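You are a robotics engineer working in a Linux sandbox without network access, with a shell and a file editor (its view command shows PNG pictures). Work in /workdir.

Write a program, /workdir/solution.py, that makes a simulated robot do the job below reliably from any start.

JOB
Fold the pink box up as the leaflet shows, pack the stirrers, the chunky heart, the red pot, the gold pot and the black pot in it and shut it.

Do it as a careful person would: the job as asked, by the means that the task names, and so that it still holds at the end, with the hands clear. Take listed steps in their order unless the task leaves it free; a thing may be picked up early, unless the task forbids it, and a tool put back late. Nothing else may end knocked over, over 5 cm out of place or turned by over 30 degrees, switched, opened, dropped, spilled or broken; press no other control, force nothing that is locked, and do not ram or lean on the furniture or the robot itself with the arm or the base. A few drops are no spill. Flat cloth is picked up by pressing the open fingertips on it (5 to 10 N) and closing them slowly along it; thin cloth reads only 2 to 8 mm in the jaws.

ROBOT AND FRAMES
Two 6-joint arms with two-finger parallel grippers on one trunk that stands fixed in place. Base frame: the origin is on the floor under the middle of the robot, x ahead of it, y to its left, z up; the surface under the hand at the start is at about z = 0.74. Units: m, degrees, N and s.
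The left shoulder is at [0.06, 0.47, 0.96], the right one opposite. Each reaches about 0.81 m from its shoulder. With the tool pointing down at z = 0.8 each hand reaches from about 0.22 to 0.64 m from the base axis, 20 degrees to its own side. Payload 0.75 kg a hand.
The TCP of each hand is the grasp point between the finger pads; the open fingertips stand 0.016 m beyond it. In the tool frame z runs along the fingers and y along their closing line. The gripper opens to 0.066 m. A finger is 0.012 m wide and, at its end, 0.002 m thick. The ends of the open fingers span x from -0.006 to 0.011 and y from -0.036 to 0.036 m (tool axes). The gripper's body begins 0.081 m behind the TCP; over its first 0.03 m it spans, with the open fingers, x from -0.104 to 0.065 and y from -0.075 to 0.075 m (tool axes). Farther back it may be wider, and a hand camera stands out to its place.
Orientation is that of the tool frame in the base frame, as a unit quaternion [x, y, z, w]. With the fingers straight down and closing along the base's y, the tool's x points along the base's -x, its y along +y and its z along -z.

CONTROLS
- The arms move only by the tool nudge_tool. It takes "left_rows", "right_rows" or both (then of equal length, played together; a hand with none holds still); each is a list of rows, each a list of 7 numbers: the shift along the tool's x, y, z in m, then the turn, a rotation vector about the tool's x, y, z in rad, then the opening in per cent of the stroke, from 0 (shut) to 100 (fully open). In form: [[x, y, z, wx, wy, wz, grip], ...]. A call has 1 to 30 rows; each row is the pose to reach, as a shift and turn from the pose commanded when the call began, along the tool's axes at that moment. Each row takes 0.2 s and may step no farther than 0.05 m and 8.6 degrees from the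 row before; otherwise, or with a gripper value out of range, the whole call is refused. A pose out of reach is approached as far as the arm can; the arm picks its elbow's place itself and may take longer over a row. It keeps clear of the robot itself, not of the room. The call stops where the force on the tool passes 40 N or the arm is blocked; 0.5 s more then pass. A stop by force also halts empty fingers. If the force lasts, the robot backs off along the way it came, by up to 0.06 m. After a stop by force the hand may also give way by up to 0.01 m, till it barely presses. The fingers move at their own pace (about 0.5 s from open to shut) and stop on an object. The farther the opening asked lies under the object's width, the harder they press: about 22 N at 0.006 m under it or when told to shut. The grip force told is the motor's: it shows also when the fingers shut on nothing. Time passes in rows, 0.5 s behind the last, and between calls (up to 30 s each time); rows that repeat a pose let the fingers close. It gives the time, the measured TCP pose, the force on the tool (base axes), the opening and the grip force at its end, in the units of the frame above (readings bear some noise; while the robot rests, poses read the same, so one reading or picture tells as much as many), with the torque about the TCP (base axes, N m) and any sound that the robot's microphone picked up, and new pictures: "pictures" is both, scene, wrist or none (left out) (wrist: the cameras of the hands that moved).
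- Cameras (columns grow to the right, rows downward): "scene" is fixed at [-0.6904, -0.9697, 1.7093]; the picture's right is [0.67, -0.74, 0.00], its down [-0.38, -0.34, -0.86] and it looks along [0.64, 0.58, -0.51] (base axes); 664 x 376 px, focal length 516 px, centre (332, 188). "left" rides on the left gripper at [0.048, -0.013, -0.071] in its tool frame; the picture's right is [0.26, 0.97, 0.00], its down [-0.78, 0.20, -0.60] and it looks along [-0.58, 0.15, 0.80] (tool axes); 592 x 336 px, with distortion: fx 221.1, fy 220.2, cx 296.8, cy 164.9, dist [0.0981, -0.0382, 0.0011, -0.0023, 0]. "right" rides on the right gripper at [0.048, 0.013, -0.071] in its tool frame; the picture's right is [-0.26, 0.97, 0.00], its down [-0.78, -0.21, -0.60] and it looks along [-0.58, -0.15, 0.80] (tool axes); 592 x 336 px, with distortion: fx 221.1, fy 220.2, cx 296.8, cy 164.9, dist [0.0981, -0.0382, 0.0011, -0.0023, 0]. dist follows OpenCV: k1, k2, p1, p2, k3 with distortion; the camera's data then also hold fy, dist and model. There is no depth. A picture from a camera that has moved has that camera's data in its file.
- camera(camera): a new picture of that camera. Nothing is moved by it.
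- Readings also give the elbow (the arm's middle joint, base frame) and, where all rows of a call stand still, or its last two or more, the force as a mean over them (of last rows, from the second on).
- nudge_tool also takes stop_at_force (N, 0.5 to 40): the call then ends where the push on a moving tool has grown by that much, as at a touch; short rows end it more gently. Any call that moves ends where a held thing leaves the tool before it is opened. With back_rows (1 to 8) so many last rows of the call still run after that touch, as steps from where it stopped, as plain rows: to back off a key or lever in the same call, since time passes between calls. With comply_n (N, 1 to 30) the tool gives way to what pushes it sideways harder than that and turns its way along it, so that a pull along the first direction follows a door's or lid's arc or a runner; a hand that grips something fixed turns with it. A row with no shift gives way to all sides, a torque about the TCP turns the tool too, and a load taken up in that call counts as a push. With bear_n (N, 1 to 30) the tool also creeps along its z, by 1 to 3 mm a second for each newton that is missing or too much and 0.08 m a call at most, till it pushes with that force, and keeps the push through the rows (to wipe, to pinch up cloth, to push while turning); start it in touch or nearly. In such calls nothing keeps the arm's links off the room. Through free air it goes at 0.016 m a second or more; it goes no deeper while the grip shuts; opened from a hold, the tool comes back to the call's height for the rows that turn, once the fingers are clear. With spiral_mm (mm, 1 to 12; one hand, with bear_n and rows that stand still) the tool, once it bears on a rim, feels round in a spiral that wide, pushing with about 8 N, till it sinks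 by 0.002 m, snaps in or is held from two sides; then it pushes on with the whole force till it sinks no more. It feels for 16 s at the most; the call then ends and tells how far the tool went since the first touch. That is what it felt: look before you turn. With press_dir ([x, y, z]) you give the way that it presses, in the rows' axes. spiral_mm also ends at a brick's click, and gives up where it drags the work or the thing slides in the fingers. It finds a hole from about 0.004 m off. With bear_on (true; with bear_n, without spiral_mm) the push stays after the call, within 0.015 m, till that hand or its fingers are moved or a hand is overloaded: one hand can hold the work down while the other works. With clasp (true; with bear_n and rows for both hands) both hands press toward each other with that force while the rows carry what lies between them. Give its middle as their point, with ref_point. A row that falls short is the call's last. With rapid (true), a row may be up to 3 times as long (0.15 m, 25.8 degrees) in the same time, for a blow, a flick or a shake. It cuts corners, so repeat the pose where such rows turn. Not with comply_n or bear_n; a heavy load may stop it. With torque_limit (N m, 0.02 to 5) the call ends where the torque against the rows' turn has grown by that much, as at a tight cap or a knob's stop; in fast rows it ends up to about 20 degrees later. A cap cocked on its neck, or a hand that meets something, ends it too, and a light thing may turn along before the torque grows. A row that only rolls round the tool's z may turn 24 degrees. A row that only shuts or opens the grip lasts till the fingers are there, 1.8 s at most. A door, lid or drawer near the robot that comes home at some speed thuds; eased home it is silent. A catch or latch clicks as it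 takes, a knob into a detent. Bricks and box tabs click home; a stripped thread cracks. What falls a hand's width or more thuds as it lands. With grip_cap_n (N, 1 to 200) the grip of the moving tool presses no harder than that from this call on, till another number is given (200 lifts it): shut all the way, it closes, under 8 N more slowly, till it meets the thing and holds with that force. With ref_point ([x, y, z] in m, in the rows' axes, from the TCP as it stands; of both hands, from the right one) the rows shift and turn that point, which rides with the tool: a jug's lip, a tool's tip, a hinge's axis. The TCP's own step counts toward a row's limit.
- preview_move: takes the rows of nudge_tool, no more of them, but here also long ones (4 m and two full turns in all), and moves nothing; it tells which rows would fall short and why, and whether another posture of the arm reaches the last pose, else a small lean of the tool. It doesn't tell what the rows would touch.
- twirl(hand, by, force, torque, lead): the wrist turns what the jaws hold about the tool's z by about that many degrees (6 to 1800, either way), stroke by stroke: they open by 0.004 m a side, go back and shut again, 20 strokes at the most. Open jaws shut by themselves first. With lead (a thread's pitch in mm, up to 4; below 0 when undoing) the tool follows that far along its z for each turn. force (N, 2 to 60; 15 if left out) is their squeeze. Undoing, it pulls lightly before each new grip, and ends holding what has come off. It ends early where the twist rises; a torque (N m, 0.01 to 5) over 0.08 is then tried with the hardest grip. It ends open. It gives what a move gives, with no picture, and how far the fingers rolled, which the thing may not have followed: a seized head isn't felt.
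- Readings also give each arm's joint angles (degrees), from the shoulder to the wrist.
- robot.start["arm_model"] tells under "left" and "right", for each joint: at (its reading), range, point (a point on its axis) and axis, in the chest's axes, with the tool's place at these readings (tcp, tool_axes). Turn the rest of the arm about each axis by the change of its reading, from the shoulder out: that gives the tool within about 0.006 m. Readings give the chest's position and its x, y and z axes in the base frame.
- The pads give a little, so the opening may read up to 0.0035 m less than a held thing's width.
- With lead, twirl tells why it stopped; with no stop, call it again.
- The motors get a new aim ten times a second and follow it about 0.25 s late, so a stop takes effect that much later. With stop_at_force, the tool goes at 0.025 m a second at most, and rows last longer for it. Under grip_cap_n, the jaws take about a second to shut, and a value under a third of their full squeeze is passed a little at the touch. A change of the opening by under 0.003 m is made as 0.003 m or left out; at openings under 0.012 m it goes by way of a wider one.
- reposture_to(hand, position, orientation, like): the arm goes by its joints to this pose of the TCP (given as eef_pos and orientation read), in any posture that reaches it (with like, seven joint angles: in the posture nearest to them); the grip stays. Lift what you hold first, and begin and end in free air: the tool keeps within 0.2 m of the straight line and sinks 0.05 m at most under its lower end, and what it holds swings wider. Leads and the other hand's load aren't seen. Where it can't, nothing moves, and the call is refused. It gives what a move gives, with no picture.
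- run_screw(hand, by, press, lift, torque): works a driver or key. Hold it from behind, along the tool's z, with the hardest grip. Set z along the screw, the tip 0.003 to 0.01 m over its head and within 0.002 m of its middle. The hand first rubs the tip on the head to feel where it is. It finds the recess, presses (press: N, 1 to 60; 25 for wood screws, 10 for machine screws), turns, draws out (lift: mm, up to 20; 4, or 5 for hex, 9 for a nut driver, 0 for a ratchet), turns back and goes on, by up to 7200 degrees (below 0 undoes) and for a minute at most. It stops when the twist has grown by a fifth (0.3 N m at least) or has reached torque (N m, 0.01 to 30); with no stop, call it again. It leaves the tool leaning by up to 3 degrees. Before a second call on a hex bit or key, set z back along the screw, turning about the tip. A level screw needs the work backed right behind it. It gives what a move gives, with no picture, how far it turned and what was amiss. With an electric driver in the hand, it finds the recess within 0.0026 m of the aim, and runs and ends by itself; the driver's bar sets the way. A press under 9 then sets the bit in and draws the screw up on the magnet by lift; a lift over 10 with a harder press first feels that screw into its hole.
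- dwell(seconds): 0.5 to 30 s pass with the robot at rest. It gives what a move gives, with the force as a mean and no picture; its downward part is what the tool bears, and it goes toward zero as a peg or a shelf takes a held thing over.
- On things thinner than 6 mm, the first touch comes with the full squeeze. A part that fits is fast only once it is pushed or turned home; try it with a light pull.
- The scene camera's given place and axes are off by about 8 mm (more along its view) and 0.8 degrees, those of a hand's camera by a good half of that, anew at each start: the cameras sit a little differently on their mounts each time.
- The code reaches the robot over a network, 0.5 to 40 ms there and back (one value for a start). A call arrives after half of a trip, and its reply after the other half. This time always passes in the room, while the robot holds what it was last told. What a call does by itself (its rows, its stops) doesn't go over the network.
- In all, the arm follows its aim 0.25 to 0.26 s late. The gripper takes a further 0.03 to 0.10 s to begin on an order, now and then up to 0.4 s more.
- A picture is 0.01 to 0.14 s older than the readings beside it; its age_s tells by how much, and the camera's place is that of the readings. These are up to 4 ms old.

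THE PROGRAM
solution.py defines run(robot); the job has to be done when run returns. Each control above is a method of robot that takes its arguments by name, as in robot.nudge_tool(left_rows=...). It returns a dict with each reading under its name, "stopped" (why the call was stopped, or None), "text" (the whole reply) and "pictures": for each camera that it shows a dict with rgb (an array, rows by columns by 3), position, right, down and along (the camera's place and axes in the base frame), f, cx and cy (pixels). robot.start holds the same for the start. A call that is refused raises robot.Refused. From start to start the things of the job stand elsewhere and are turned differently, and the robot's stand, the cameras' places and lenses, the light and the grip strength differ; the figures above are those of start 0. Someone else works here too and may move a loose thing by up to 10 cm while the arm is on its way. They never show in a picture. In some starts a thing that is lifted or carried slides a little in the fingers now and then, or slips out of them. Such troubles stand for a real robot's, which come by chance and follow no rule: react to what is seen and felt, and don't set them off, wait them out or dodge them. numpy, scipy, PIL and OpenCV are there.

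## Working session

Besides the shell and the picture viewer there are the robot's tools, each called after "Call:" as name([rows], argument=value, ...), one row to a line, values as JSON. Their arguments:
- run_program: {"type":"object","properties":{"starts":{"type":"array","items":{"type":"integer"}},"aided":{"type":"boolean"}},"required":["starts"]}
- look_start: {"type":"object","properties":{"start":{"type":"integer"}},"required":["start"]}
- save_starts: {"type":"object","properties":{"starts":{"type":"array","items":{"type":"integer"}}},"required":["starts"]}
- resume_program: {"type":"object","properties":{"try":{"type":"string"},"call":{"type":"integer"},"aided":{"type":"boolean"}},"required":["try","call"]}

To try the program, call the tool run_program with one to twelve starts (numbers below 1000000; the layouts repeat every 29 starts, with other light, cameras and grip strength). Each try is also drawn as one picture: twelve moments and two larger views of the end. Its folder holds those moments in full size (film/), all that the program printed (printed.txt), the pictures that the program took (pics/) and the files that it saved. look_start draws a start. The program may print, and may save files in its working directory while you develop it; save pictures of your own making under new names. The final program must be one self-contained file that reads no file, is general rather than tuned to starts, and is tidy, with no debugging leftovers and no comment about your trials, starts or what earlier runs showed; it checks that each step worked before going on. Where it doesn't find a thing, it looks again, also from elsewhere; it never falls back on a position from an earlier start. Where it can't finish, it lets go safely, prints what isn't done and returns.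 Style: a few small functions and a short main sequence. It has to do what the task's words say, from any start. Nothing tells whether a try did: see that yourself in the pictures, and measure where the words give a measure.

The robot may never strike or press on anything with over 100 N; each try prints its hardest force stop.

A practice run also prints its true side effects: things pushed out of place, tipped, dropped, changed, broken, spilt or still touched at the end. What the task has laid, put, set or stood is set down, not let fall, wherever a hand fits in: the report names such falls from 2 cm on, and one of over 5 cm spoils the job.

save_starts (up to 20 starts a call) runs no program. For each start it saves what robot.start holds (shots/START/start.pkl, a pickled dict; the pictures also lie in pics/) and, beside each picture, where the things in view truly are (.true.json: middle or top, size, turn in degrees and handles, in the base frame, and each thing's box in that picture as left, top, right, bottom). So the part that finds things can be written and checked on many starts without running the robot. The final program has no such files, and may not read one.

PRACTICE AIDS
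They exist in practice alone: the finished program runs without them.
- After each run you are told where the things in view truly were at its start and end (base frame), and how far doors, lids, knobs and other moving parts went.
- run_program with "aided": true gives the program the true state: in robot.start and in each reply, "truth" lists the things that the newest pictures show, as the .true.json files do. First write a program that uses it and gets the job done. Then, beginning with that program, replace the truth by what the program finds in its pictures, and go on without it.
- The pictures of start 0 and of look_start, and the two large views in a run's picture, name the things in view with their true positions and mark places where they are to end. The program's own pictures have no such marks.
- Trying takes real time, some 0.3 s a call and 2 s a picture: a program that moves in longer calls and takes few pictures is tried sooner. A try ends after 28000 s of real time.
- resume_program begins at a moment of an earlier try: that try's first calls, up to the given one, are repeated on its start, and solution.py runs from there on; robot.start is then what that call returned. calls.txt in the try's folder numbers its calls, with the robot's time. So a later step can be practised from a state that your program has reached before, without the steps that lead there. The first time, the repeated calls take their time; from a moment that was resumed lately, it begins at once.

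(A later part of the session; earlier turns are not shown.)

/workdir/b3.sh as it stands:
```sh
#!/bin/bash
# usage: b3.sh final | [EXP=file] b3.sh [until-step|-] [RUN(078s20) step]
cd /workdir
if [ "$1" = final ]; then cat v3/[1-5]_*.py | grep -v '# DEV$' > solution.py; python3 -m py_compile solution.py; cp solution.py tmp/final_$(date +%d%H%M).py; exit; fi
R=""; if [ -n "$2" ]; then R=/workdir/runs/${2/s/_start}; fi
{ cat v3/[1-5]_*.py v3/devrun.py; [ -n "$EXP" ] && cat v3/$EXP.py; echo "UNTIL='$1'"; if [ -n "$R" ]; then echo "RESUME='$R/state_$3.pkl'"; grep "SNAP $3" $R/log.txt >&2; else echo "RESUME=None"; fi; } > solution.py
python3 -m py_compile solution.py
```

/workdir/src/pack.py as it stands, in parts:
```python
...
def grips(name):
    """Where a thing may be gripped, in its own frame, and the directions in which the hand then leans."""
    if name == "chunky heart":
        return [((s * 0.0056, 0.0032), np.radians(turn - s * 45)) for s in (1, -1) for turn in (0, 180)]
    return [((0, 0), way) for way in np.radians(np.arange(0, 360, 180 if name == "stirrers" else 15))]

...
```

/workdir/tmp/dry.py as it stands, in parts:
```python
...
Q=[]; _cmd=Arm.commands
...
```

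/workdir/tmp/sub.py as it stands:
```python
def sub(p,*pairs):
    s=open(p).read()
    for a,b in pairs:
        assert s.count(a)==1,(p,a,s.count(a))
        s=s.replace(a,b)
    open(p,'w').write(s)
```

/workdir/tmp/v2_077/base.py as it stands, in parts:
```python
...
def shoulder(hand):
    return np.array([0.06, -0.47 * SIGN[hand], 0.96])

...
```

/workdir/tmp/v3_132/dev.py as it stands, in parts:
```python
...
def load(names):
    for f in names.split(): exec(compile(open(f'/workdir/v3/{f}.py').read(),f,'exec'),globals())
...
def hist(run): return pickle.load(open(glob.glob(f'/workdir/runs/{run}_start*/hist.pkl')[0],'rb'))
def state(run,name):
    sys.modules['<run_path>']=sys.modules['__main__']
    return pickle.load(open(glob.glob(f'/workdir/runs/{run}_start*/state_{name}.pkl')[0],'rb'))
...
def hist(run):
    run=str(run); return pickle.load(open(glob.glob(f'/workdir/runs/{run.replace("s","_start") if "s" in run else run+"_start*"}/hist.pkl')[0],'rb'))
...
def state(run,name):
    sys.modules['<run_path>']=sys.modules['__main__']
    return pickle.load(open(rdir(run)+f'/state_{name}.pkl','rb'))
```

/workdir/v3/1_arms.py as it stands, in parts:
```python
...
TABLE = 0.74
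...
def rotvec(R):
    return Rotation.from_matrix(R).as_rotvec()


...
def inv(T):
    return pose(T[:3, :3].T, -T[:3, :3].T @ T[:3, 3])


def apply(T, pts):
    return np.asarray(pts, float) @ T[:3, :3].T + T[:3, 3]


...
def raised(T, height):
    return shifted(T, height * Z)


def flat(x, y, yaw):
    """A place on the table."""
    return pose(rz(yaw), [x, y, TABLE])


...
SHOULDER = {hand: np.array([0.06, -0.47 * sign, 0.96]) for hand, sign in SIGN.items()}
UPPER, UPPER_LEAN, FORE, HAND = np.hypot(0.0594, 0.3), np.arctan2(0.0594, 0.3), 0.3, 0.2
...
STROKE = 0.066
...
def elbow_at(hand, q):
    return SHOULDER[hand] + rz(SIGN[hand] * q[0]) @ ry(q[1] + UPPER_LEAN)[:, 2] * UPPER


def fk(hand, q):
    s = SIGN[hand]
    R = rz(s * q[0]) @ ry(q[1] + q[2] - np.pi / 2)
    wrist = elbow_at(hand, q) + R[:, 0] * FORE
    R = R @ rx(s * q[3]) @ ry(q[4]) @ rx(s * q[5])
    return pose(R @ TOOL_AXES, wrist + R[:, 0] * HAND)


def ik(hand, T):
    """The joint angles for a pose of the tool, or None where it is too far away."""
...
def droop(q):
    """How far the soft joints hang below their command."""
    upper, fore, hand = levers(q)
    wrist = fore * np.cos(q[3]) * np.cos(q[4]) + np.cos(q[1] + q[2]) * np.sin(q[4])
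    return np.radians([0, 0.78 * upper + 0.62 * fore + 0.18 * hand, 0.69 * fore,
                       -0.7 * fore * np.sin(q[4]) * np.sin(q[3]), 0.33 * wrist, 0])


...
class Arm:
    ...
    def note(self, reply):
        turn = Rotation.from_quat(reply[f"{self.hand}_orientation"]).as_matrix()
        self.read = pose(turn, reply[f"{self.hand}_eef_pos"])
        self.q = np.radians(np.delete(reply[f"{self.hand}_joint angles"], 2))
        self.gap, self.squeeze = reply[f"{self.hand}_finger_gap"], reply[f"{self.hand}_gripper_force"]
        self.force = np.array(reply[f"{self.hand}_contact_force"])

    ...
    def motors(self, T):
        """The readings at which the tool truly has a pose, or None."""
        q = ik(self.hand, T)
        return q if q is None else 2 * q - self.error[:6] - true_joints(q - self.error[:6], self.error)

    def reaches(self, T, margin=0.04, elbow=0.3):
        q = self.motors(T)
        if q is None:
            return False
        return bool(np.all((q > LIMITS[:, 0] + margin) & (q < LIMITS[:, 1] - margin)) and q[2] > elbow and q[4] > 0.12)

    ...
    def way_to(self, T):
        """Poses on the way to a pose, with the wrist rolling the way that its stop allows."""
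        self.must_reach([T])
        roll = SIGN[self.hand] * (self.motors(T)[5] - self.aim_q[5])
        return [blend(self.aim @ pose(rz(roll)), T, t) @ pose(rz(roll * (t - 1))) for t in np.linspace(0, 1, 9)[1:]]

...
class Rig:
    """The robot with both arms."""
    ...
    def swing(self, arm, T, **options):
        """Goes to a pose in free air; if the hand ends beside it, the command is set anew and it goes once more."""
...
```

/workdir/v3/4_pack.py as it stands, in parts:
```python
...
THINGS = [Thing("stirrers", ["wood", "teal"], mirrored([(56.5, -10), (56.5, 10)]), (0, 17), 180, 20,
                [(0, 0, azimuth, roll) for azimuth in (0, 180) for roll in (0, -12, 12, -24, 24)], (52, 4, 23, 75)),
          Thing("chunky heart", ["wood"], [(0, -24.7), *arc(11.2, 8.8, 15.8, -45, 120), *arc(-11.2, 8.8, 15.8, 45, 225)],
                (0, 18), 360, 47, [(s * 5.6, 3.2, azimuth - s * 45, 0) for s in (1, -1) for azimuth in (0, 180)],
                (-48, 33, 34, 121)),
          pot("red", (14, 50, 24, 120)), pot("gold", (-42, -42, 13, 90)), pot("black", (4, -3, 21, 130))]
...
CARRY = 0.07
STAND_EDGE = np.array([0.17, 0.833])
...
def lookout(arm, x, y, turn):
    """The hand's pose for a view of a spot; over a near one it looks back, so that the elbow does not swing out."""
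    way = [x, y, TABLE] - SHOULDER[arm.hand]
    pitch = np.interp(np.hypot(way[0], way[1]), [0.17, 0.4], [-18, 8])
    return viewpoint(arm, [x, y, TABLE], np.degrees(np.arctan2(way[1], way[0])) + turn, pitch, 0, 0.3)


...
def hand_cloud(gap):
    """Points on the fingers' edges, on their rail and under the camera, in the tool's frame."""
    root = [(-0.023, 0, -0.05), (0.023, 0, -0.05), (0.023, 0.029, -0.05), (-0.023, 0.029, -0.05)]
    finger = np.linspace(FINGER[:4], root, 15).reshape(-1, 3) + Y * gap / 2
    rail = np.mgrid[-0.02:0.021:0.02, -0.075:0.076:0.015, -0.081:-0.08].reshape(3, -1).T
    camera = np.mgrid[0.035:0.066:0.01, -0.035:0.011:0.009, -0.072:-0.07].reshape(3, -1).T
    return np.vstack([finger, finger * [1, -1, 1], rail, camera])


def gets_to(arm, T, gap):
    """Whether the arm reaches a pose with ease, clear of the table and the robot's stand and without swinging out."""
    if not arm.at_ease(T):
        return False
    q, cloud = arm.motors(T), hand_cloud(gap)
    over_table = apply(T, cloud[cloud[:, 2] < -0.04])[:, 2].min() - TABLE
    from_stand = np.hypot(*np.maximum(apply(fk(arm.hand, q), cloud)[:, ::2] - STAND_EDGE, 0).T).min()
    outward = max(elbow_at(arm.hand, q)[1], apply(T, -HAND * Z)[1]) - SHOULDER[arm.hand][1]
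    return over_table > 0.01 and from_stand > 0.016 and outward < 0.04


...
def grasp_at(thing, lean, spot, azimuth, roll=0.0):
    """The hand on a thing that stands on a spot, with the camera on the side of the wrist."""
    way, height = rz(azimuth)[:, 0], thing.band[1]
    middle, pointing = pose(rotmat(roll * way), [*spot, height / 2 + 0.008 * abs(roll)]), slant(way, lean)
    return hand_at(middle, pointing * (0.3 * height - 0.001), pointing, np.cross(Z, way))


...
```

Call:
resume_program(try="134_start551009", call=649, aided=true)

```text
start 551009: the program ran to its end; ended at 1876 s after 392 calls; force stops 0; side effects: chunky heart was let fall 3 cm into its place; picture: runs/138_start551009/film.png
truly, at the start (base frame, m): pink box middle [0.447, -0.141, 0.741], turned 158.0 degrees; stirrers middle [0.477, 0.207, 0.748], turned 13.0 degrees; pink box inside top [0.446, -0.142, 0.743], turned 158.0 degrees; chunky heart middle [0.331, 0.122, 0.749], turned -47.0 degrees; red pot middle [0.543, 0.114, 0.755], turned 64.0 degrees; gold pot middle [0.345, 0.326, 0.755], turned 81.0 degrees; black pot middle [0.653, 0.201, 0.755], turned -97.0 degrees; pink box right side middle [0.333, -0.094, 0.741], turned to 0.0 degrees (shut 90.0, open 0.0); pink box right front ear middle [0.376, 0.01, 0.741], turned to -0.0 degrees (shut 90.0, open 0.0); pink box right back ear middle [0.291, -0.198, 0.741], turned to 0.0 degrees (shut 90.0, open 0.0); pink box front wall middle [0.489, -0.037, 0.741], turned to -0.0 degrees (shut 90.0, open 0.0); pink box inner wall middle [0.511, 0.016, 0.741], turned to -0.0 degrees (shut 90.0, open 0.0); pink box wall top middle [0.5, -0.01, 0.741], turned to -0.0 degrees (shut 90.0, open 0.0); pink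 box back wall middle [0.404, -0.245, 0.741], turned to -0.0 degrees (shut 90.0, open 0.0); pink box right lid wing middle [0.259, -0.304, 0.741], turned to 0.0 degrees (shut 90.0, open 0.0); pink box lid middle [0.364, -0.344, 0.741], turned to 0.0 degrees (shut 90.0, open 0.0)
truly, at the end (base frame, m): pink box middle [0.372, -0.065, 0.741], turned -179.0 degrees; stirrers middle [0.32, -0.064, 0.751], turned 76.0 degrees; pink box inside top [0.372, -0.067, 0.743], turned -179.0 degrees; chunky heart middle [0.236, 0.406, 0.749], turned 43.0 degrees; red pot middle [0.543, 0.114, 0.755], turned 64.0 degrees; gold pot middle [0.345, 0.326, 0.755], turned 81.0 degrees; black pot middle [0.653, 0.201, 0.755], turned -97.0 degrees; pink box lid flap middle [0.375, -0.332, 0.877], turned to 59.9 degrees (shut 90.0, open 0.0); pink box right lid wing middle [0.283, -0.257, 0.831], turned to 93.4 degrees (shut 90.0, open 0.0); pink box lid middle [0.374, -0.263, 0.813], turned to -1.4 degrees (shut 90.0, open 0.0); pink box left lid wing middle [0.464, -0.255, 0.831], turned to 95.9 degrees (shut 90.0, open 0.0); pink box back wall middle [0.373, -0.173, 0.756], turned to 33.3 degrees (shut 90.0, open 0.0); pink box right back ear middle [0.305, -0.151, 0.767], turned to 86.2 degrees (shut 90.0, open 0.0); pink box left back ear middle [0.441, -0.15, 0.767], turned to 84.9 degrees (shut 90.0, open 0.0); pink box right side middle [0.275, -0.066, 0.767], turned to 89.6 degrees (shut 90.0, open 0.0); pink box left side middle [0.468, -0.064, 0.767], turned to 89.6 degrees (shut 90.0, open 0.0)
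truly, parts that move: pink box right side turns from 90 (shut) to 0 (open) degrees: 0 at the start, 0 to 89.6 on the way, 89.6 at the end; pink box right front ear turns from 90 (shut) to 0 (open) degrees: -0 at the start, -0 to 89.6 on the way, 89.6 at the end; pink box right back ear turns from 90 (shut) to 0 (open) degrees: 0 at the start, 0 to 86.2 on the way, 86.2 at the end; pink box front wall turns from 90 (shut) to 0 (open) degrees: -0 at the start, -0 to 89.5 on the way, 89.5 at the end; pink box inner wall turns from 90 (shut) to 0 (open) degrees: -0 at the start, -0 to 86 on the way, 86 at the end; pink box wall top turns from 90 (shut) to 0 (open) degrees: -0 at the start, -0 to 93.2 on the way, 93.2 at the end; pink box back wall turns from 90 (shut) to 0 (open) degrees: -0 at the start, -0 to 33.3 on the way, 33.3 at the end; pink box right lid wing turns from 90 (shut) to 0 (open) degrees: 0 at the start, 0 to 93.4 on the way, 93.4 at the end
e box")
<run_path>.Trouble: the chunky heart cannot be put in the box
```

```bash
cd /workdir && cut -c1-130 runs/138_start551009/log.txt | grep -v "^\[[0-9]*\] #[0-9]*l" | head -130
```

```text
== SNAP pack_things 651
[653] #0 stir 0.70 [479 204] (([ 2, -3]), 0)
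[655] #1 chun 0.62 [333 122] (([2, 0]), 0)
[657] #2 chun 0.37 [451 203] (([120,  81]), 0)
[659] #3 chun 0.21 [507 229] (([176, 107]), 0)
[661] #4 chun 0.92 [334 121] (([ 3, -1]), 0)
[665] #6 stir 0.78 [480 205] (([ 3, -2]), 0)
FORCED stirrers 70 20
[667] #7 stir 0.69 [480 205] (([ 3, -2]), 0)
[669] #8 stir 0.72 [480 205] (([ 3, -2]), 0)
[671]    gripped 0.0189  
[675]    put 0.0189 [-2.1  1.   6.1]  
[681] #10 stir 0.74 [243 305] (([2, 0]), 0)
[683] #11 stir 0.70 [241 298] (([ 0, -7]), 0)
[685] #12 stir 0.52 [238 292] (([ -3, -13]), 0)
[687]    gripped 0.0189  
[691]    put 0.0189 [ 1.4 -1.9  3.3]  
[697] #14 stir 0.70 [322 -66] (([ 2, -2]), 0)
   rim [ 0.0271 -0.0591] [0.0746 0.0553]
[701] #16 chun 0.90 [333 122] (([2, 0]), 0)
FORCED chunky heart 50 5
[703] #17 chun 0.94 [333 122] (([2, 0]), 0)
[705] #18 chun 0.96 [333 122] (([2, 0]), 0)
[707]    gripped 0.0467  
SHORT 711 ["left hand out of reach, approached as far as the arm can: row 4 (row 4: the arm would meet the robot's body; short by 
[712]    put 0.0467 [ 2.2 -0.6 -1.8]  
[719] #20 chun 0.65 [237 406] (([1, 0]), 0)
[721] #21 chun 0.69 [239 407] (([3, 1]), 0)
   DETOUR chunky heart [0.2389 0.4069] [0.2853 0.3778 0.7609] 5.0
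[723] #22 chun 0.80 [239 405] (([ 3, -1]), 0)
[725] #23 chun 0.77 [239 406] (([3, 0]), 0)
SHORT 726 ["left hand out of reach, approached as far as the arm can: row 1 (row 1: the arm would meet the robot's body; short by 
SHORT 728 ["left hand out of reach, approached as far as the arm can: row 1 (row 1: the arm would meet the robot's body; short by 
[729]    gripped 0.0  
SHORT 730 ["left hand out of reach, approached as far as the arm can: row 1 (row 1: the arm would meet the robot's body; short by 
[737] #25 chun 0.64 [238 406] (([2, 0]), 0)
[739] #26 chun 0.67 [239 407] (([3, 1]), 0)
   DETOUR chunky heart [0.2389 0.4069] [0.2853 0.3778 0.7609] 5.0
[741] #27 chun 0.80 [239 405] (([ 3, -1]), 0)
[743] #28 chun 0.76 [239 406] (([3, 0]), 0)
SHORT 744 ["left hand out of reach, approached as far as the arm can: row 1 (row 1: the arm would meet the robot's body; short by 
SHORT 746 ["left hand out of reach, approached as far as the arm can: row 1 (row 1: the arm would meet the robot's body; short by 
[747]    gripped 0.0  
SHORT 748 ["left hand out of reach, approached as far as the arm can: row 1 (row 1: the arm would meet the robot's body; short by 
[755] #30 chun 0.63 [238 405] (([ 2, -1]), 0)
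[757] #31 chun 0.68 [238 406] (([2, 0]), 0)
   DETOUR chunky heart [0.2383 0.4064] [0.2849 0.3775 0.7609] 5.0
[759] #32 chun 0.80 [239 405] (([ 3, -1]), 0)
[761] #33 chun 0.75 [239 406] (([3, 0]), 0)
SHORT 762 ["left hand out of reach, approached as far as the arm can: row 1 (row 1: the arm would meet the robot's body; short by 
SHORT 764 ["left hand out of reach, approached as far as the arm can: row 1 (row 1: the arm would meet the robot's body; short by 
[765]    gripped 0.0  
SHORT 766 ["left hand out of reach, approached as far as the arm can: row 1 (row 1: the arm would meet the robot's body; short by 
[773] #35 chun 0.63 [238 406] (([2, 0]), 0)
[775] #36 chun 0.68 [239 407] (([3, 1]), 0)
   DETOUR chunky heart [0.2389 0.4069] [0.2853 0.3778 0.7609] 5.0
[777] #37 chun 0.79 [239 405] (([ 3, -1]), 0)
[779] #38 chun 0.76 [239 406] (([3, 0]), 0)
SHORT 780 ["left hand out of reach, approached as far as the arm can: row 1 (row 1: the arm would meet the robot's body; short by 
SHORT 782 ["left hand out of reach, approached as far as the arm can: row 1 (row 1: the arm would meet the robot's body; short by 
[783]    gripped 0.0  
SHORT 784 ["left hand out of reach, approached as far as the arm can: row 1 (row 1: the arm would meet the robot's body; short by 
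[791] #40 chun 0.62 [238 405] (([ 2, -1]), 0)
[793] #41 chun 0.70 [238 407] (([2, 1]), 0)
   DETOUR chunky heart [0.238  0.4067] [0.2846 0.3778 0.7609] 5.0
[795] #42 chun 0.80 [239 405] (([ 3, -1]), 0)
[797] #43 chun 0.76 [239 406] (([3, 0]), 0)
SHORT 798 ["left hand out of reach, approached as far as the arm can: row 1 (row 1: the arm would meet the robot's body; short by 
SHORT 800 ["left hand out of reach, approached as far as the arm can: row 1 (row 1: the arm would meet the robot's body; short by 
[801]    gripped 0.0  
SHORT 802 ["left hand out of reach, approached as far as the arm can: row 1 (row 1: the arm would meet the robot's body; short by 
[809] #45 chun 0.63 [239 406] (([3, 0]), 0)
[811] #46 chun 0.67 [239 407] (([3, 1]), 0)
   DETOUR chunky heart [0.239  0.4067] [0.2855 0.3776 0.7609] 5.0
[813] #47 chun 0.80 [239 405] (([ 3, -1]), 0)
[815] #48 chun 0.75 [238 406] (([2, 0]), 0)
SHORT 816 ["left hand out of reach, approached as far as the arm can: row 1 (row 1: the arm would meet the robot's body; short by 
SHORT 818 ["left hand out of reach, approached as far as the arm can: row 1 (row 1: the arm would meet the robot's body; short by 
[819]    gripped 0.0  
SHORT 820 ["left hand out of reach, approached as far as the arm can: row 1 (row 1: the arm would meet the robot's body; short by 
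[827] #50 chun 0.63 [238 406] (([2, 0]), 0)
[829] #51 chun 0.70 [239 407] (([3, 1]), 0)
   DETOUR chunky heart [0.239  0.4067] [0.2855 0.3776 0.7609] 5.0
[831] #52 chun 0.80 [239 405] (([ 3, -1]), 0)
[833] #53 chun 0.76 [238 406] (([2, 0]), 0)
SHORT 834 ["left hand out of reach, approached as far as the arm can: row 1 (row 1: the arm would meet the robot's body; short by 
SHORT 836 ["left hand out of reach, approached as far as the arm can: row 1 (row 1: the arm would meet the robot's body; short by 
[837]    gripped 0.0  
SHORT 838 ["left hand out of reach, approached as far as the arm can: row 1 (row 1: the arm would meet the robot's body; short by 
RETRY ^^^^
  File "solution.py", line 1634, in pack_things
    pack_one(rig, box, thing, places)
    ~~~~~~~~^^^^^^^^^^^^^^^^^^^^^^^^^
  File "solution.py", line 1625, in pack_one
    raise Trouble(f"the {thing.name} cannot be put in the box")
<run_path>.Trouble: the chunky heart cannot be put in the box

[848] #54 stir 0.26 [220   7] (([-100,   71]), 0)
[850] #55 stir 0.28 [715 138] (([395, 202]), 0)
[852] #56 stir 0.20 [361 224] (([ 41, 288]), 0)
[854] #57 stir 0.18 [199 -66] (([-121,   -2]), 0)
[856] #58 stir 0.41 [320 -69] (([ 0, -5]), 0)
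[858] #59 stir 0.19 [575 308] (([255, 372]), 0)
[860] #60 stir 0.25 [215 143] (([-105,  207]), 0)
[862] #61 stir 0.78 [322 -68] (([ 2, -4]), 0)
[864] #62 chun 0.37 [212  19] (([ -24, -387]), 0)
[866] #63 chun 0.35 [715 128] (([ 479, -278]), 0)
[868] #64 chun 0.22 [466 468] (([230,  62]), 0)
[870] #65 chun 0.39 [197 -57] (([ -39, -463]), 0)
[872] #66 chun 0.21 [639 163] (([ 403, -243]), 0)
[874] #67 chun 0.22 [585 539] (([349, 133]), 0)
[876] #68 chun 0.39 [214 158] (([ -22, -248]), 0)
[878] #69 chun 0.40 [323 -33] (([  87, -439]), 0)
[880] #70 chun 0.22 [709 396] (([473, -10]), 0)
[882] #71 chun 0.75 [238 405] (([ 2, -1]), 0)
[886] #73 stir 0.68 [322 -67] (([ 2, -3]), 0)
   rim [ 0.0269 -0.0581] [0.0742 0.0563]
[890] #75 chun 0.62 [239 405] (([ 3, -1]), 0)
[892] #76 chun 0.68 [239 407] (([3, 1]), 0)
   DETOUR chunky heart [0.2391 0.4069] [0.2855 0.3778 0.7609] 5.0
[894] #77 chun 0.81 [239 406] (([3, 0]), 0)
SHORT 895 ["left hand out of reach, approached as far as the arm can: row 8 (row 8: the arm would meet the robot's body; short by 
[897] #78 chun 0.75 [239 406] (([3, 0]), 0)
SHORT 898 ["left hand out of reach, approached as far as the arm can: row 1 (row 1: the arm would meet the robot's body; short by 
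SHORT 900 ["left hand out of reach, approached as far as the arm can: row 1 (row 1: the arm would meet the robot's body; short by 
[901]    gripped 0.0  
SHORT 902 ["left hand out of reach, approached as far as the arm can: row 1 (row 1: the arm would meet the robot's body; short by 
[909] #80 chun 0.64 [239 406] (([3, 0]), 0)
[911] #81 chun 0.68 [239 407] (([3, 1]), 0)
   DETOUR chunky heart [0.2391 0.4069] [0.2855 0.3778 0.7609] 5.0
```

```bash
cd /workdir && grep -m3 SHORT runs/138_start551009/log.txt | cut -c1-300; python3 - <<'E'
exec(open('/workdir/v3/dev.py').read())
n0,rig,box,_=state('134s551009','pack_things'); arm=rig.left
extra=np.mgrid[-0.104:-0.03:0.02,-0.02:0.021:0.02,-0.081:-0.08].reshape(3,-1).T
for k,c,r in hist('138s551009'):
    if k in (709,710,711,712,724,726,727,728,729,895) and 'left_joint angles' in r:
        arm.note(r); T=arm.read
        d=lambda c:(np.hypot(*np.maximum(apply(T,c)[:,::2]-STAND_EDGE,0).T).min()*1e3).round()
        print(k,c,np.round(r['left_joint angles']),T[:3,3].round(3),'x axis',T[:3,0].round(2),'z',T[:3,2].round(2),'cloud',d(hand_cloud(arm.gap)),'extra',d(extra),apply(T,[-0.104,0,-0.081]).round(3), [l[:330] for l in r['text'].split('\n') if 'out of reach' in l])
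E
```

```text
SHORT 711 ["left hand out of reach, approached as far as the arm can: row 4 (row 4: the arm would meet the robot's body; short by 0.008 m and 0.0 degrees)"]
SHORT 726 ["left hand out of reach, approached as far as the arm can: row 1 (row 1: the arm would meet the robot's body; short by 0.009 m and 1.0 degrees)"]
SHORT 728 ["left hand out of reach, approached as far as the arm can: row 1 (row 1: the arm would meet the robot's body; short by 0.019 m and 1.0 degrees)"]
709 nudge_tool [ 33.   1.   0. 137.  -0.  47. -78.] [0.267 0.338 0.834] x axis [0.35 0.94 0.02] z [-0.08  0.05 -1.  ] cloud 62.0 extra 95.0 [0.237 0.236 0.913] []
710 nudge_tool [  18.   -7.    0.  148.    1.   45. -159.] [0.243 0.409 0.833] x axis [ 0.99  0.07 -0.1 ] z [-0.1   0.02 -0.99] cloud 63.0 extra 88.0 [0.148 0.4   0.924] []
711 nudge_tool [  17.    2.    0.  150.    2.   35. -160.] [0.241 0.41  0.794] x axis [ 0.99  0.07 -0.11] z [-0.11  0.02 -0.99] cloud 52.0 extra 51.0 [0.147 0.401 0.887] ["left hand out of reach, approached as far as the arm can: row 4 (row 4: the arm would meet the robot's body; short by 0.008 m and 0.0 degrees)"]
712 reposture_to [  17.    2.    0.  150.    2.   34. -160.] [0.241 0.409 0.794] x axis [ 0.99  0.06 -0.11] z [-0.11  0.02 -0.99] cloud 53.0 extra 50.0 [0.147 0.401 0.886] []
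724 nudge_tool [  16.    1.    0.  151.    2.   35. -156.] [0.235 0.415 0.797] x axis [ 0.98  0.18 -0.11] z [-0.12  0.01 -0.99] cloud 41.0 extra 53.0 [0.142 0.395 0.889] []
726 nudge_tool [  16.    1.    0.  151.    2.   35. -156.] [0.234 0.415 0.797] x axis [ 0.98  0.18 -0.11] z [-0.12  0.01 -0.99] cloud 40.0 extra 53.0 [0.142 0.395 0.889] ["left hand out of reach, approached as far as the arm can: row 1 (row 1: the arm would meet the robot's body; short by 0.009 m and 1.0 degrees)"]
727 reposture_to [  16.    1.    0.  151.    2.   34. -156.] [0.235 0.414 0.797] x axis [ 0.98  0.18 -0.11] z [-0.11  0.01 -0.99] cloud 41.0 extra 52.0 [0.142 0.395 0.889] []
728 nudge_tool [  16.    1.    0.  151.    2.   34. -156.] [0.236 0.414 0.796] x axis [ 0.98  0.18 -0.1 ] z [-0.11  0.   -0.99] cloud 46.0 extra 52.0 [0.143 0.395 0.888] ["left hand out of reach, approached as far as the arm can: row 1 (row 1: the arm would meet the robot's body; short by 0.019 m and 1.0 degrees)"]
729 reposture_to [  16.    1.    0.  151.    2.   34. -156.] [0.236 0.414 0.796] x axis [ 0.98  0.18 -0.1 ] z [-0.11  0.01 -0.99] cloud 46.0 extra 51.0 [0.143 0.395 0.887] []
895 nudge_tool [  16.    0.    0.  151.    2.   35. -156.] [0.234 0.415 0.798] x axis [ 0.98  0.18 -0.11] z [-0.11  0.01 -0.99] cloud 40.0 extra 54.0 [0.142 0.396 0.89 ] ["left hand out of reach, approached as far as the arm can: row 8 (row 8: the arm would meet the robot's body; short by 0.003 m and 0.0 degrees)"]
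```

```bash
cd /workdir && python3 - <<'E'
exec(open('/workdir/tmp/sub.py').read())
sub('/workdir/v3/4_pack.py',
('''    """Points on the fingers' edges, on their rail and under the camera, in the tool's frame."""''','''    """Points on the fingers' edges and under their rail, the gripper's back and the camera, in the tool's frame."""'''),
('''    camera = np.mgrid[0.035''','''    back = np.mgrid[-0.104:-0.03:0.02, -0.02:0.021:0.02, -0.081:-0.08].reshape(3, -1).T
    camera = np.mgrid[0.035'''),
('''rail, camera])''','''rail, back, camera])'''))
E
cat > v3/e_prev.py <<'E'
def run(robot):
    rig = Rig(robot); arm = rig.left; rng = np.random.default_rng(0); out = []
    rig.swing(arm, lookout(arm, 0.33, 0.3, 0), gap=STROKE)
    while len(out) < 700:
        th = THINGS[rng.integers(5)]
        x, y = rng.uniform(0.215, 0.3), (rng.uniform(0.25, 0.5) if rng.random() < 0.7 else rng.uniform(0.0, 0.3))
        g = th.grips[rng.integers(len(th.grips))]
        take = flat(x, y, rng.uniform(0, 6.283)) @ grasp_at(th, rng.choice([5, 10, 14, 20, 28, 35, 41]), *g)
        if not (gets_to(arm, take, th.width + .022) and gets_to(arm, raised(take, CARRY), th.width + .022)): continue
        pts = apply(take, hand_cloud(STROKE))
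        if np.linalg.norm((pts - SHOULDER["left"])[:, :2], axis=1).min() > 0.16 and rng.random() < 0.9: continue
        path = arm.way_to(raised(take, CARRY))[1::2] + [take]
        if not all(arm.reaches(T, 0) for T in path): continue
        rows = [np.r_[s[:3, 3], rotvec(s[:3, :3]), 100].tolist() for s in (inv(arm.command) @ fk("left", arm.motors(T) - droop(arm.motors(T))) for T in path)]
        try: text = robot.preview_move(left_rows=rows)["text"]
        except robot.Refused as e: text = "REFUSED " + str(e)
        out.append((take, text))
    pickle.dump(out, open("prev.pkl", "wb"))
E
EXP=e_prev ./b3.sh -
```

```text
(no output)
```

Call:
run_program(starts=[9])

```text
start 9: the program ran to its end; ended at 14 s after 703 calls; force stops 0; side effects: none; picture: runs/139_start9/film.png
truly, at the start (base frame, m): pink box middle [0.447, -0.141, 0.741], turned 158.0 degrees; stirrers middle [0.477, 0.207, 0.748], turned 13.0 degrees; pink box inside top [0.446, -0.142, 0.743], turned 158.0 degrees; chunky heart middle [0.331, 0.122, 0.749], turned -47.0 degrees; red pot middle [0.543, 0.114, 0.755], turned 64.0 degrees; gold pot middle [0.345, 0.326, 0.755], turned 81.0 degrees; black pot middle [0.653, 0.201, 0.755], turned -97.0 degrees; pink box right side middle [0.333, -0.094, 0.741], turned to 0.0 degrees (shut 90.0, open 0.0); pink box right front ear middle [0.376, 0.01, 0.741], turned to -0.0 degrees (shut 90.0, open 0.0); pink box right back ear middle [0.291, -0.198, 0.741], turned to 0.0 degrees (shut 90.0, open 0.0); pink box front wall middle [0.489, -0.037, 0.741], turned to -0.0 degrees (shut 90.0, open 0.0); pink box wall top middle [0.5, -0.01, 0.741], turned to -0.0 degrees (shut 90.0, open 0.0); pink box back wall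 middle [0.404, -0.245, 0.741], turned to -0.0 degrees (shut 90.0, open 0.0); pink box inner wall middle [0.511, 0.016, 0.741], turned to -0.0 degrees (shut 90.0, open 0.0); pink box right lid wing middle [0.259, -0.304, 0.741], turned to 0.0 degrees (shut 90.0, open 0.0); pink box left side middle [0.56, -0.187, 0.741], turned to 0.0 degrees (shut 90.0, open 0.0)
truly, at the end (base frame, m): pink box middle [0.447, -0.141, 0.741], turned 158.0 degrees; stirrers middle [0.477, 0.207, 0.748], turned 13.0 degrees; pink box inside top [0.446, -0.142, 0.743], turned 158.0 degrees; chunky heart middle [0.331, 0.122, 0.749], turned -47.0 degrees; red pot middle [0.543, 0.114, 0.755], turned 64.0 degrees; gold pot middle [0.345, 0.326, 0.755], turned 81.0 degrees; black pot middle [0.653, 0.201, 0.755], turned -97.0 degrees; pink box right side middle [0.333, -0.094, 0.741], turned to 0.0 degrees (shut 90.0, open 0.0); pink box right front ear middle [0.376, 0.01, 0.741], turned to -0.0 degrees (shut 90.0, open 0.0); pink box right back ear middle [0.291, -0.198, 0.741], turned to 0.0 degrees (shut 90.0, open 0.0); pink box front wall middle [0.489, -0.037, 0.741], turned to -0.0 degrees (shut 90.0, open 0.0); pink box wall top middle [0.5, -0.01, 0.741], turned to -0.0 degrees (shut 90.0, open 0.0); pink box back wall middle [0.404, -0.245, 0.741], turned to -0.0 degrees (shut 90.0, open 0.0); pink box inner wall middle [0.511, 0.016, 0.741], turned to -0.0 degrees (shut 90.0, open 0.0); pink box right lid wing middle [0.259, -0.304, 0.741], turned to 0.0 degrees (shut 90.0, open 0.0); pink box left side middle [0.56, -0.187, 0.741], turned to 0.0 degrees (shut 90.0, open 0.0)
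truly, parts that move: pink box right side turns from 90 (shut) to 0 (open) degrees: 0 at the start, 0 to 0 on the way, 0 at the end; pink box right front ear turns from 90 (shut) to 0 (open) degrees: -0 at the start, -0 to -0 on the way, -0 at the end; pink box right back ear turns from 90 (shut) to 0 (open) degrees: 0 at the start, 0 to 0 on the way, 0 at the end; pink box front wall turns from 90 (shut) to 0 (open) degrees: -0 at the start, -0 to -0 on the way, -0 at the end; pink box wall top turns from 90 (shut) to 0 (open) degrees: -0 at the start, -0 to -0 on the way, -0 at the end; pink box back wall turns from 90 (shut) to 0 (open) degrees: -0 at the start, -0 to -0 on the way, -0 at the end; pink box inner wall turns from 90 (shut) to 0 (open) degrees: -0 at the start, -0 to -0 on the way, -0 at the end; pink box right lid wing turns from 90 (shut) to 0 (open) degrees: 0 at the start, 0 to 0 on the way, 0 at the end
```

```bash
cd /workdir && cat > tmp/prev.py <<'E'
exec(open('/workdir/v3/dev.py').read())
o=pickle.load(open(glob.glob('/workdir/runs/139_*/prev.pkl')[0],'rb'))
import collections,re
print(collections.Counter(re.sub(r'[\d.]+','#',t)[:230] for T,t in o).most_common(6))
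rows=[]
for T,t in o:
    pts=apply(T,hand_cloud(STROKE)); r=np.linalg.norm((pts-SHOULDER['left'])[:,:2],axis=1); i=r.argmin()
    rows.append((r.min(),'body' in t,*pts[i],*T[:2,3],np.hypot(*np.maximum(pts[:,::2]-STAND_EDGE,0).T).min(),np.degrees(ik('left',T)[2])))
rows=np.array(rows)
for lo in np.arange(0.06,0.2,0.01): m=(rows[:,0]>=lo)&(rows[:,0]<lo+.01); print(round(lo,2),m.sum(),int(rows[m,1].sum()))
b=rows[rows[:,1]>0]; print(b[np.argsort(-b[:,0])][:25].round(3))
E
python3 tmp/prev.py
```

```text
[('every row is in reach', 646), ('left hand would fall short: row #, # (row #: joint # at its end (# is at the shoulder); short by # m and # degrees; another posture of the arm reaches the last pose)', 19), ("left hand would fall short: row # (row #: the arm would meet the robot's body; short by # m and # degrees; no clear posture reaches the last pose from here; it does with the tool turned by [#, #, -#] degrees about the base axes)", 9), ('left hand would fall short: row #, # (row #: the arm would meet the other arm; short by # m and # degrees; another posture of the arm reaches the last pose)', 6), ("left hand would fall short: row # (row #: the arm would meet the robot's body; short by # m and # degrees; no clear posture reaches the last pose from here; it does with the tool turned by [-#, #, #] degrees about the base axes)", 5), ('left hand would fall short: row # (row #: the arm would meet the other arm; short by # m and # degrees; another posture of the arm reaches the last pose)', 5)]
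0.06 0 0
0.07 1 1
0.08 6 4
0.09 5 4
0.1 16 6
0.11 18 0
0.12 39 0
0.13 94 0
0.14 153 0
0.15 159 0
0.16 21 0
0.17 15 0
0.18 17 0
0.19 19 0
0.2 19 0
[[  0.108   1.      0.16    0.511   0.851   0.248   0.466   0.017 152.252]
 [  0.105   1.      0.143   0.407   0.853   0.241   0.417   0.019 151.967]
 [  0.103   1.      0.142   0.407   0.862   0.232   0.398   0.024 149.21 ]
 [  0.103   1.      0.15    0.419   0.868   0.231   0.439   0.023 149.826]
 [  0.102   1.      0.12    0.388   0.853   0.218   0.379   0.017 153.237]
 [  0.101   1.      0.149   0.422   0.853   0.246   0.441   0.019 152.015]
 [  0.1     1.      0.132   0.401   0.853   0.23    0.411   0.017 153.789]
 [  0.099   1.      0.15    0.427   0.868   0.233   0.439   0.029 149.064]
 [  0.096   1.      0.143   0.422   0.853   0.24    0.404   0.019 151.006]
 [  0.091   1.      0.118   0.4     0.853   0.216   0.385   0.017 154.19 ]
 [  0.089   1.      0.145   0.443   0.853   0.243   0.457   0.019 152.839]
 [  0.088   1.      0.148   0.472   0.857   0.24    0.493   0.018 148.979]
 [  0.087   1.      0.146   0.46    0.853   0.243   0.482   0.019 152.798]
 [  0.08    1.      0.14    0.458   0.864   0.223   0.469   0.018 150.406]
 [  0.079   1.      0.136   0.447   0.853   0.232   0.47    0.017 155.124]]
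```

```bash
cd /workdir && python3 - <<'E'
exec(open('/workdir/v3/dev.py').read())
o=pickle.load(open(glob.glob('/workdir/runs/139_*/prev.pkl')[0],'rb'))
for T,t in [x for x in o if 'at its end' in x[1]][:8]: print(Q('left',T),t[20:130])
print(sorted(int(abs(Q('left',T)[5])) for T,t in o if t.startswith('every'))[-10:])
exec(open('/workdir/tmp/sub.py').read())
sub('/workdir/v3/4_pack.py',
('''    """Whether the arm reaches a pose with ease, clear of the table and the robot's stand and without swinging out."""''',
'''    """Whether the arm reaches a pose with ease, clear of the table and of its own stand and without swinging out."""'''),
('''    q, cloud = arm.motors(T), hand_cloud(gap)
    over_table = apply(T, cloud[cloud[:, 2] < -0.04])[:, 2].min() - TABLE
    from_stand = np.hypot(*np.maximum(apply(fk(arm.hand, q), cloud)[:, ::2] - STAND_EDGE, 0).T).min()
    outward = max(elbow_at(arm.hand, q)[1], apply(T, -HAND * Z)[1]) - SHOULDER[arm.hand][1]
    return over_table > 0.01 and from_stand > 0.016 and outward < 0.04
''','''    q, cloud, shoulder = arm.motors(T), hand_cloud(gap), SHOULDER[arm.hand]
    pts = apply(fk(arm.hand, q), cloud)
    over_table = apply(T, cloud[cloud[:, 2] < -0.04])[:, 2].min() - TABLE
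    from_stand = np.hypot(*np.maximum(pts[:, ::2] - STAND_EDGE, 0).T).min()
    from_shoulder = np.hypot(*(pts - shoulder)[:, :2].T).min()
    outward = max(elbow_at(arm.hand, q)[1], apply(T, -HAND * Z)[1]) - shoulder[1]
    return over_table > 0.01 and from_stand > 0.016 and from_shoulder > 0.12 and outward < 0.04
'''))
E
(python3 tmp/dry.py 3 near 200 > tmp/d1.txt) & python3 tmp/dry.py 5 mid 200; wait; cat tmp/d1.txt
```

```text
[ 12.  17. 138.  22.  32. 157.]  short: row 4, 5 (row 4: joint 6 at its end (1 is at the shoulder); short by 0.003 m and 18.0 degrees; another
[  4.  18. 139.  13.  40. 155.]  short: row 4, 5 (row 4: joint 6 at its end (1 is at the shoulder); short by 0.005 m and 28.0 degrees; another
[ -1.  11. 147.  -4.  26. 161.]  short: row 4, 5 (row 4: joint 6 at its end (1 is at the shoulder); short by 0.005 m and 25.0 degrees; another
[ 22.  27. 131.  31.  54. 156.]  short: row 4, 5 (row 4: joint 6 at its end (1 is at the shoulder); short by 0.005 m and 26.0 degrees; another
[  25.   15.  165. -163.   30. -156.]  short: row 5 (row 5: joint 6 at its end (1 is at the shoulder); short by 0.049 m and 0.0 degrees; another pos
[  5.  15. 142.  -7.  32. 164.]  short: row 4, 5 (row 4: joint 6 at its end (1 is at the shoulder); short by 0.004 m and 25.0 degrees; another
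[  7.  19. 147.  41.  41. 146.]  short: row 4, 5 (row 4: joint 6 at its end (1 is at the shoulder); short by 0.004 m and 27.0 degrees; no clea
[  4.  10. 150.  -5.  25. 160.]  short: row 4, 5 (row 4: joint 6 at its end (1 is at the shoulder); short by 0.006 m and 27.0 degrees; no clea
[165, 165, 165, 165, 165, 165, 165, 166, 166, 166]
mid 199 in 
mid 1 miss in [('chu', 620, 208, 123, 6)]
near 194 in 
near 5 det in 
near 1 miss in [('sti', 253, 288, 158, 1)]
```

```bash
cd /workdir; EXP=e_near ./b3.sh - 134s551009 pack_things
```

```text
== SNAP pack_things 649
```

Call:
resume_program(try="134_start551009", call=649, aided=true)

```text
start 551009: the program ran to its end; ended at 1642 s after 212 calls; force stops 0; side effects: none; picture: runs/140_start551009/film.png
truly, at the start (base frame, m): pink box middle [0.447, -0.141, 0.741], turned 158.0 degrees; stirrers middle [0.477, 0.207, 0.748], turned 13.0 degrees; pink box inside top [0.446, -0.142, 0.743], turned 158.0 degrees; chunky heart middle [0.331, 0.122, 0.749], turned -47.0 degrees; red pot middle [0.543, 0.114, 0.755], turned 64.0 degrees; gold pot middle [0.345, 0.326, 0.755], turned 81.0 degrees; black pot middle [0.653, 0.201, 0.755], turned -97.0 degrees; pink box right side middle [0.333, -0.094, 0.741], turned to 0.0 degrees (shut 90.0, open 0.0); pink box right front ear middle [0.376, 0.01, 0.741], turned to -0.0 degrees (shut 90.0, open 0.0); pink box right back ear middle [0.291, -0.198, 0.741], turned to 0.0 degrees (shut 90.0, open 0.0); pink box front wall middle [0.489, -0.037, 0.741], turned to -0.0 degrees (shut 90.0, open 0.0); pink box inner wall middle [0.511, 0.016, 0.741], turned to -0.0 degrees (shut 90.0, open 0.0); pink box wall top middle [0.5, -0.01, 0.741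], turned to -0.0 degrees (shut 90.0, open 0.0); pink box back wall middle [0.404, -0.245, 0.741], turned to -0.0 degrees (shut 90.0, open 0.0); pink box right lid wing middle [0.259, -0.304, 0.741], turned to 0.0 degrees (shut 90.0, open 0.0); pink box lid middle [0.364, -0.344, 0.741], turned to 0.0 degrees (shut 90.0, open 0.0)
truly, at the end (base frame, m): pink box back wall middle [0.373, -0.15, 0.767], turned to 87.7 degrees (shut 90.0, open 0.0); pink box lid middle [0.372, -0.069, 0.789], turned to 94.6 degrees (shut 90.0, open 0.0); pink box wall top middle [0.371, 0.022, 0.793], turned to 89.9 degrees (shut 90.0, open 0.0); pink box right lid wing middle [0.281, -0.068, 0.769], turned to 92.7 degrees (shut 90.0, open 0.0); pink box right side middle [0.275, -0.063, 0.767], turned to 89.7 degrees (shut 90.0, open 0.0); pink box front wall middle [0.371, 0.025, 0.767], turned to 89.4 degrees (shut 90.0, open 0.0); pink box inner wall middle [0.371, 0.018, 0.767], turned to 89.3 degrees (shut 90.0, open 0.0); pink box left side middle [0.468, -0.061, 0.767], turned to 89.7 degrees (shut 90.0, open 0.0)
truly, parts that move: pink box right side turns from 90 (shut) to 0 (open) degrees: 0 at the start, 0 to 89.7 on the way, 89.7 at the end; pink box right front ear turns from 90 (shut) to 0 (open) degrees: -0 at the start, -0 to 89.6 on the way, 89.6 at the end; pink box right back ear turns from 90 (shut) to 0 (open) degrees: 0 at the start, 0 to 90 on the way, 89.5 at the end; pink box front wall turns from 90 (shut) to 0 (open) degrees: -0 at the start, -0 to 89.5 on the way, 89.4 at the end; pink box inner wall turns from 90 (shut) to 0 (open) degrees: -0 at the start, -0 to 89.3 on the way, 89.3 at the end; pink box wall top turns from 90 (shut) to 0 (open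) degrees: -0 at the start, -0 to 93.2 on the way, 89.9 at the end; pink box back wall turns from 90 (shut) to 0 (open) degrees: -0 at the start, -0 to 90.5 on the way, 87.7 at the end; pink box right lid wing turns from 90 (shut) to 0 (open) degrees: 0 at the start, 0 to 93.4 on the way, 92.7 at the end
ended
```

```bash
cd /workdir && cut -c1-130 runs/140_start551009/log.txt | grep -v "^\[[0-9]*\] #[0-9]*l" | head -110
```

```text
== SNAP pack_things 651
[653] #0 stir 0.70 [480 204] (([ 3, -3]), 0)
[655] #1 chun 0.63 [333 122] (([2, 0]), 0)
[657] #2 chun 0.36 [451 202] (([120,  80]), 0)
[659] #3 chun 0.22 [508 228] (([177, 106]), 0)
[661] #4 chun 0.93 [333 122] (([2, 0]), 0)
[665] #6 stir 0.78 [478 204] (([ 1, -3]), 0)
FORCED stirrers 70 20
[667] #7 stir 0.68 [480 204] (([ 3, -3]), 0)
[669] #8 stir 0.72 [479 205] (([ 2, -2]), 0)
[671]    gripped 0.0189  
[675]    put 0.0188 [-3.2  2.  10. ]  
[681] #10 stir 0.73 [244 303] (([2, 0]), 0)
[683] #11 stir 0.56 [243 300] (([ 1, -3]), 0)
[685] #12 stir 0.43 [240 289] (([ -2, -14]), 0)
[690] #14 stir 0.71 [244 304] (([2, 1]), 0)
[692] #15 stir 0.55 [244 304] (([2, 1]), 0)
[694] #16 stir 0.46 [240 289] (([ -2, -14]), 0)
[696]    gripped 0.0189  
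[700]    put 0.0189 [-6.8 11.1  4.3]  
[706] #18 stir 0.68 [321 -58] (([ 2, -2]), 0)
   rim [ 0.0258 -0.0662] [0.0767 0.0478]
[710] #20 chun 0.89 [334 123] (([3, 1]), 0)
NOT FORCED chunky heart
[712] #21 chun 0.94 [332 121] (([ 1, -1]), 0)
[714] #22 chun 0.89 [332 121] (([ 1, -1]), 0)
[716]    gripped 0.0469  
[720]    put 0.0467 [-7.9 12.9  4.1]  
[726] #24 chun 0.89 [425 -97] (([ 3, -3]), 0)
   rim [-0.0767  0.0014] [-0.0257  0.0547]
[730] #26 red  0.90 [545 110] (([ 2, -4]), 0)
FORCED red pot 180 20
[732] #27 red  0.95 [545 110] (([ 2, -4]), 0)
[734] #28 red  0.96 [545 110] (([ 2, -4]), 0)
[736]    gripped 0.0333  
[741]    put 0.0333 [-1.2  1.2 10.2]  
[748] #30 red  0.90 [234 201] (([1, 1]), 0)
[750] #31 red  0.75 [234 199] (([ 1, -1]), 0)
[752] #32 red  0.72 [233 199] (([ 0, -1]), 0)
[754]    gripped 0.0328  
[758]    put 0.0328 [-8.7 17.8  4.5]  
[764] #34 red  0.92 [ 358 -116] (([ 2, -4]), 0)
   rim [-0.0022  0.0315] [0.0324 0.0661]
[768] #36 gold 0.86 [347 324] (([ 2, -2]), 0)
FORCED gold pot 0 20
[770] #37 gold 0.92 [348 324] (([ 3, -2]), 0)
[772] #38 gold 0.93 [347 324] (([ 2, -2]), 0)
[774]    gripped 0.0329  
[778]    put 0.0329 [-0.7 -0.6  5.1]  
[784] #40 gold 0.86 [450 471] (([ 4, -3]), 0)
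[786] #41 gold 0.92 [450 471] (([ 4, -3]), 0)
[788] #42 gold 0.92 [449 471] (([ 3, -3]), 0)
[790]    gripped 0.0328  
[795]    put 0.0328 [-0.6  2.1  3.9]  
[801] #44 gold 0.80 [414 -30] (([ 3, -6]), 0)
   rim [-0.0596 -0.0544] [-0.025  -0.0198]
[805] #46 blac 0.89 [656 197] (([ 3, -4]), 0)
NOT FORCED black pot
[807] #47 blac 0.88 [657 197] (([ 4, -4]), 0)
[809] #48 blac 0.90 [657 196] (([ 4, -5]), 0)
[811]    gripped 0.0328  
[815]    put 0.0328 [-1.6  4.3  3.8]  
[821] #50 blac 0.84 [369 -69] (([ 3, -6]), 0)
   rim [-0.0136 -0.0155] [0.021  0.0191]
== SNAP shut_lid 822
[824] #51r 0.82 [373 -68 180] [ 1 -3 -1] BW:33/33 L:-1/-1
flap tip -0.0932 0.1094
      stage 62 finger [-0.0007 -0.0657  0.1037] BW 84.5 L 69.1 LF 93.7 edge [-0.0544  0.1247] tip [-0.0712  0.0844]
      stage 66 finger [-0.0013 -0.0641  0.0925] BW 84.8 L 70.8 LF 102.9 edge [-0.0571  0.1195] tip [-0.0658  0.0768]
      stage 70 finger [-0.0009 -0.0655  0.0813] BW 85.4 L 74.2 LF 106.2 edge [-0.062   0.1091] tip [-0.0652  0.0656]
      stage 75 finger [-0.0003 -0.0677  0.0691] BW 86.1 L 78.1 LF 106.5 edge [-0.0667  0.0967] tip [-0.0661  0.0531]
      stage 81 finger [-0.001  -0.0723  0.0587] BW 86.7 L 83.5 LF 100.5 edge [-0.071   0.0801] tip [-0.0704  0.0365]
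flap tip -0.0746 0.032
[853]    lid pressed [ 0.0006 -0.0666  0.0487] L=95 LF=85 
== SNAP end 861
real 229 cpu 34
```

```bash
cd /workdir && ./b3.sh final && cp solution.py tmp/final_141.py && rm -rf tmp/v3_141 && cp -r v3 tmp/v3_141; grep -n -i "DEV\|log(\|tru(\|pickle\|open(" solution.py; awk 'length>125' solution.py; python3 -m pyflakes solution.py 2>&1 | head; diff tmp/final_133.py solution.py | grep -c '^[<>]'; python3 -c "print([(899021+29001*i,(899021+29001*i)%29) for i in range(4)]); print([(s,s%29) for s in range(232,244)])"
```

```text
python3.13: No module named pyflakes
97
[(899021, 21), (928022, 22), (957023, 23), (986024, 24)]
[(232, 0), (233, 1), (234, 2), (235, 3), (236, 4), (237, 5), (238, 6), (239, 7), (240, 8), (241, 9), (242, 10), (243, 11)]
```

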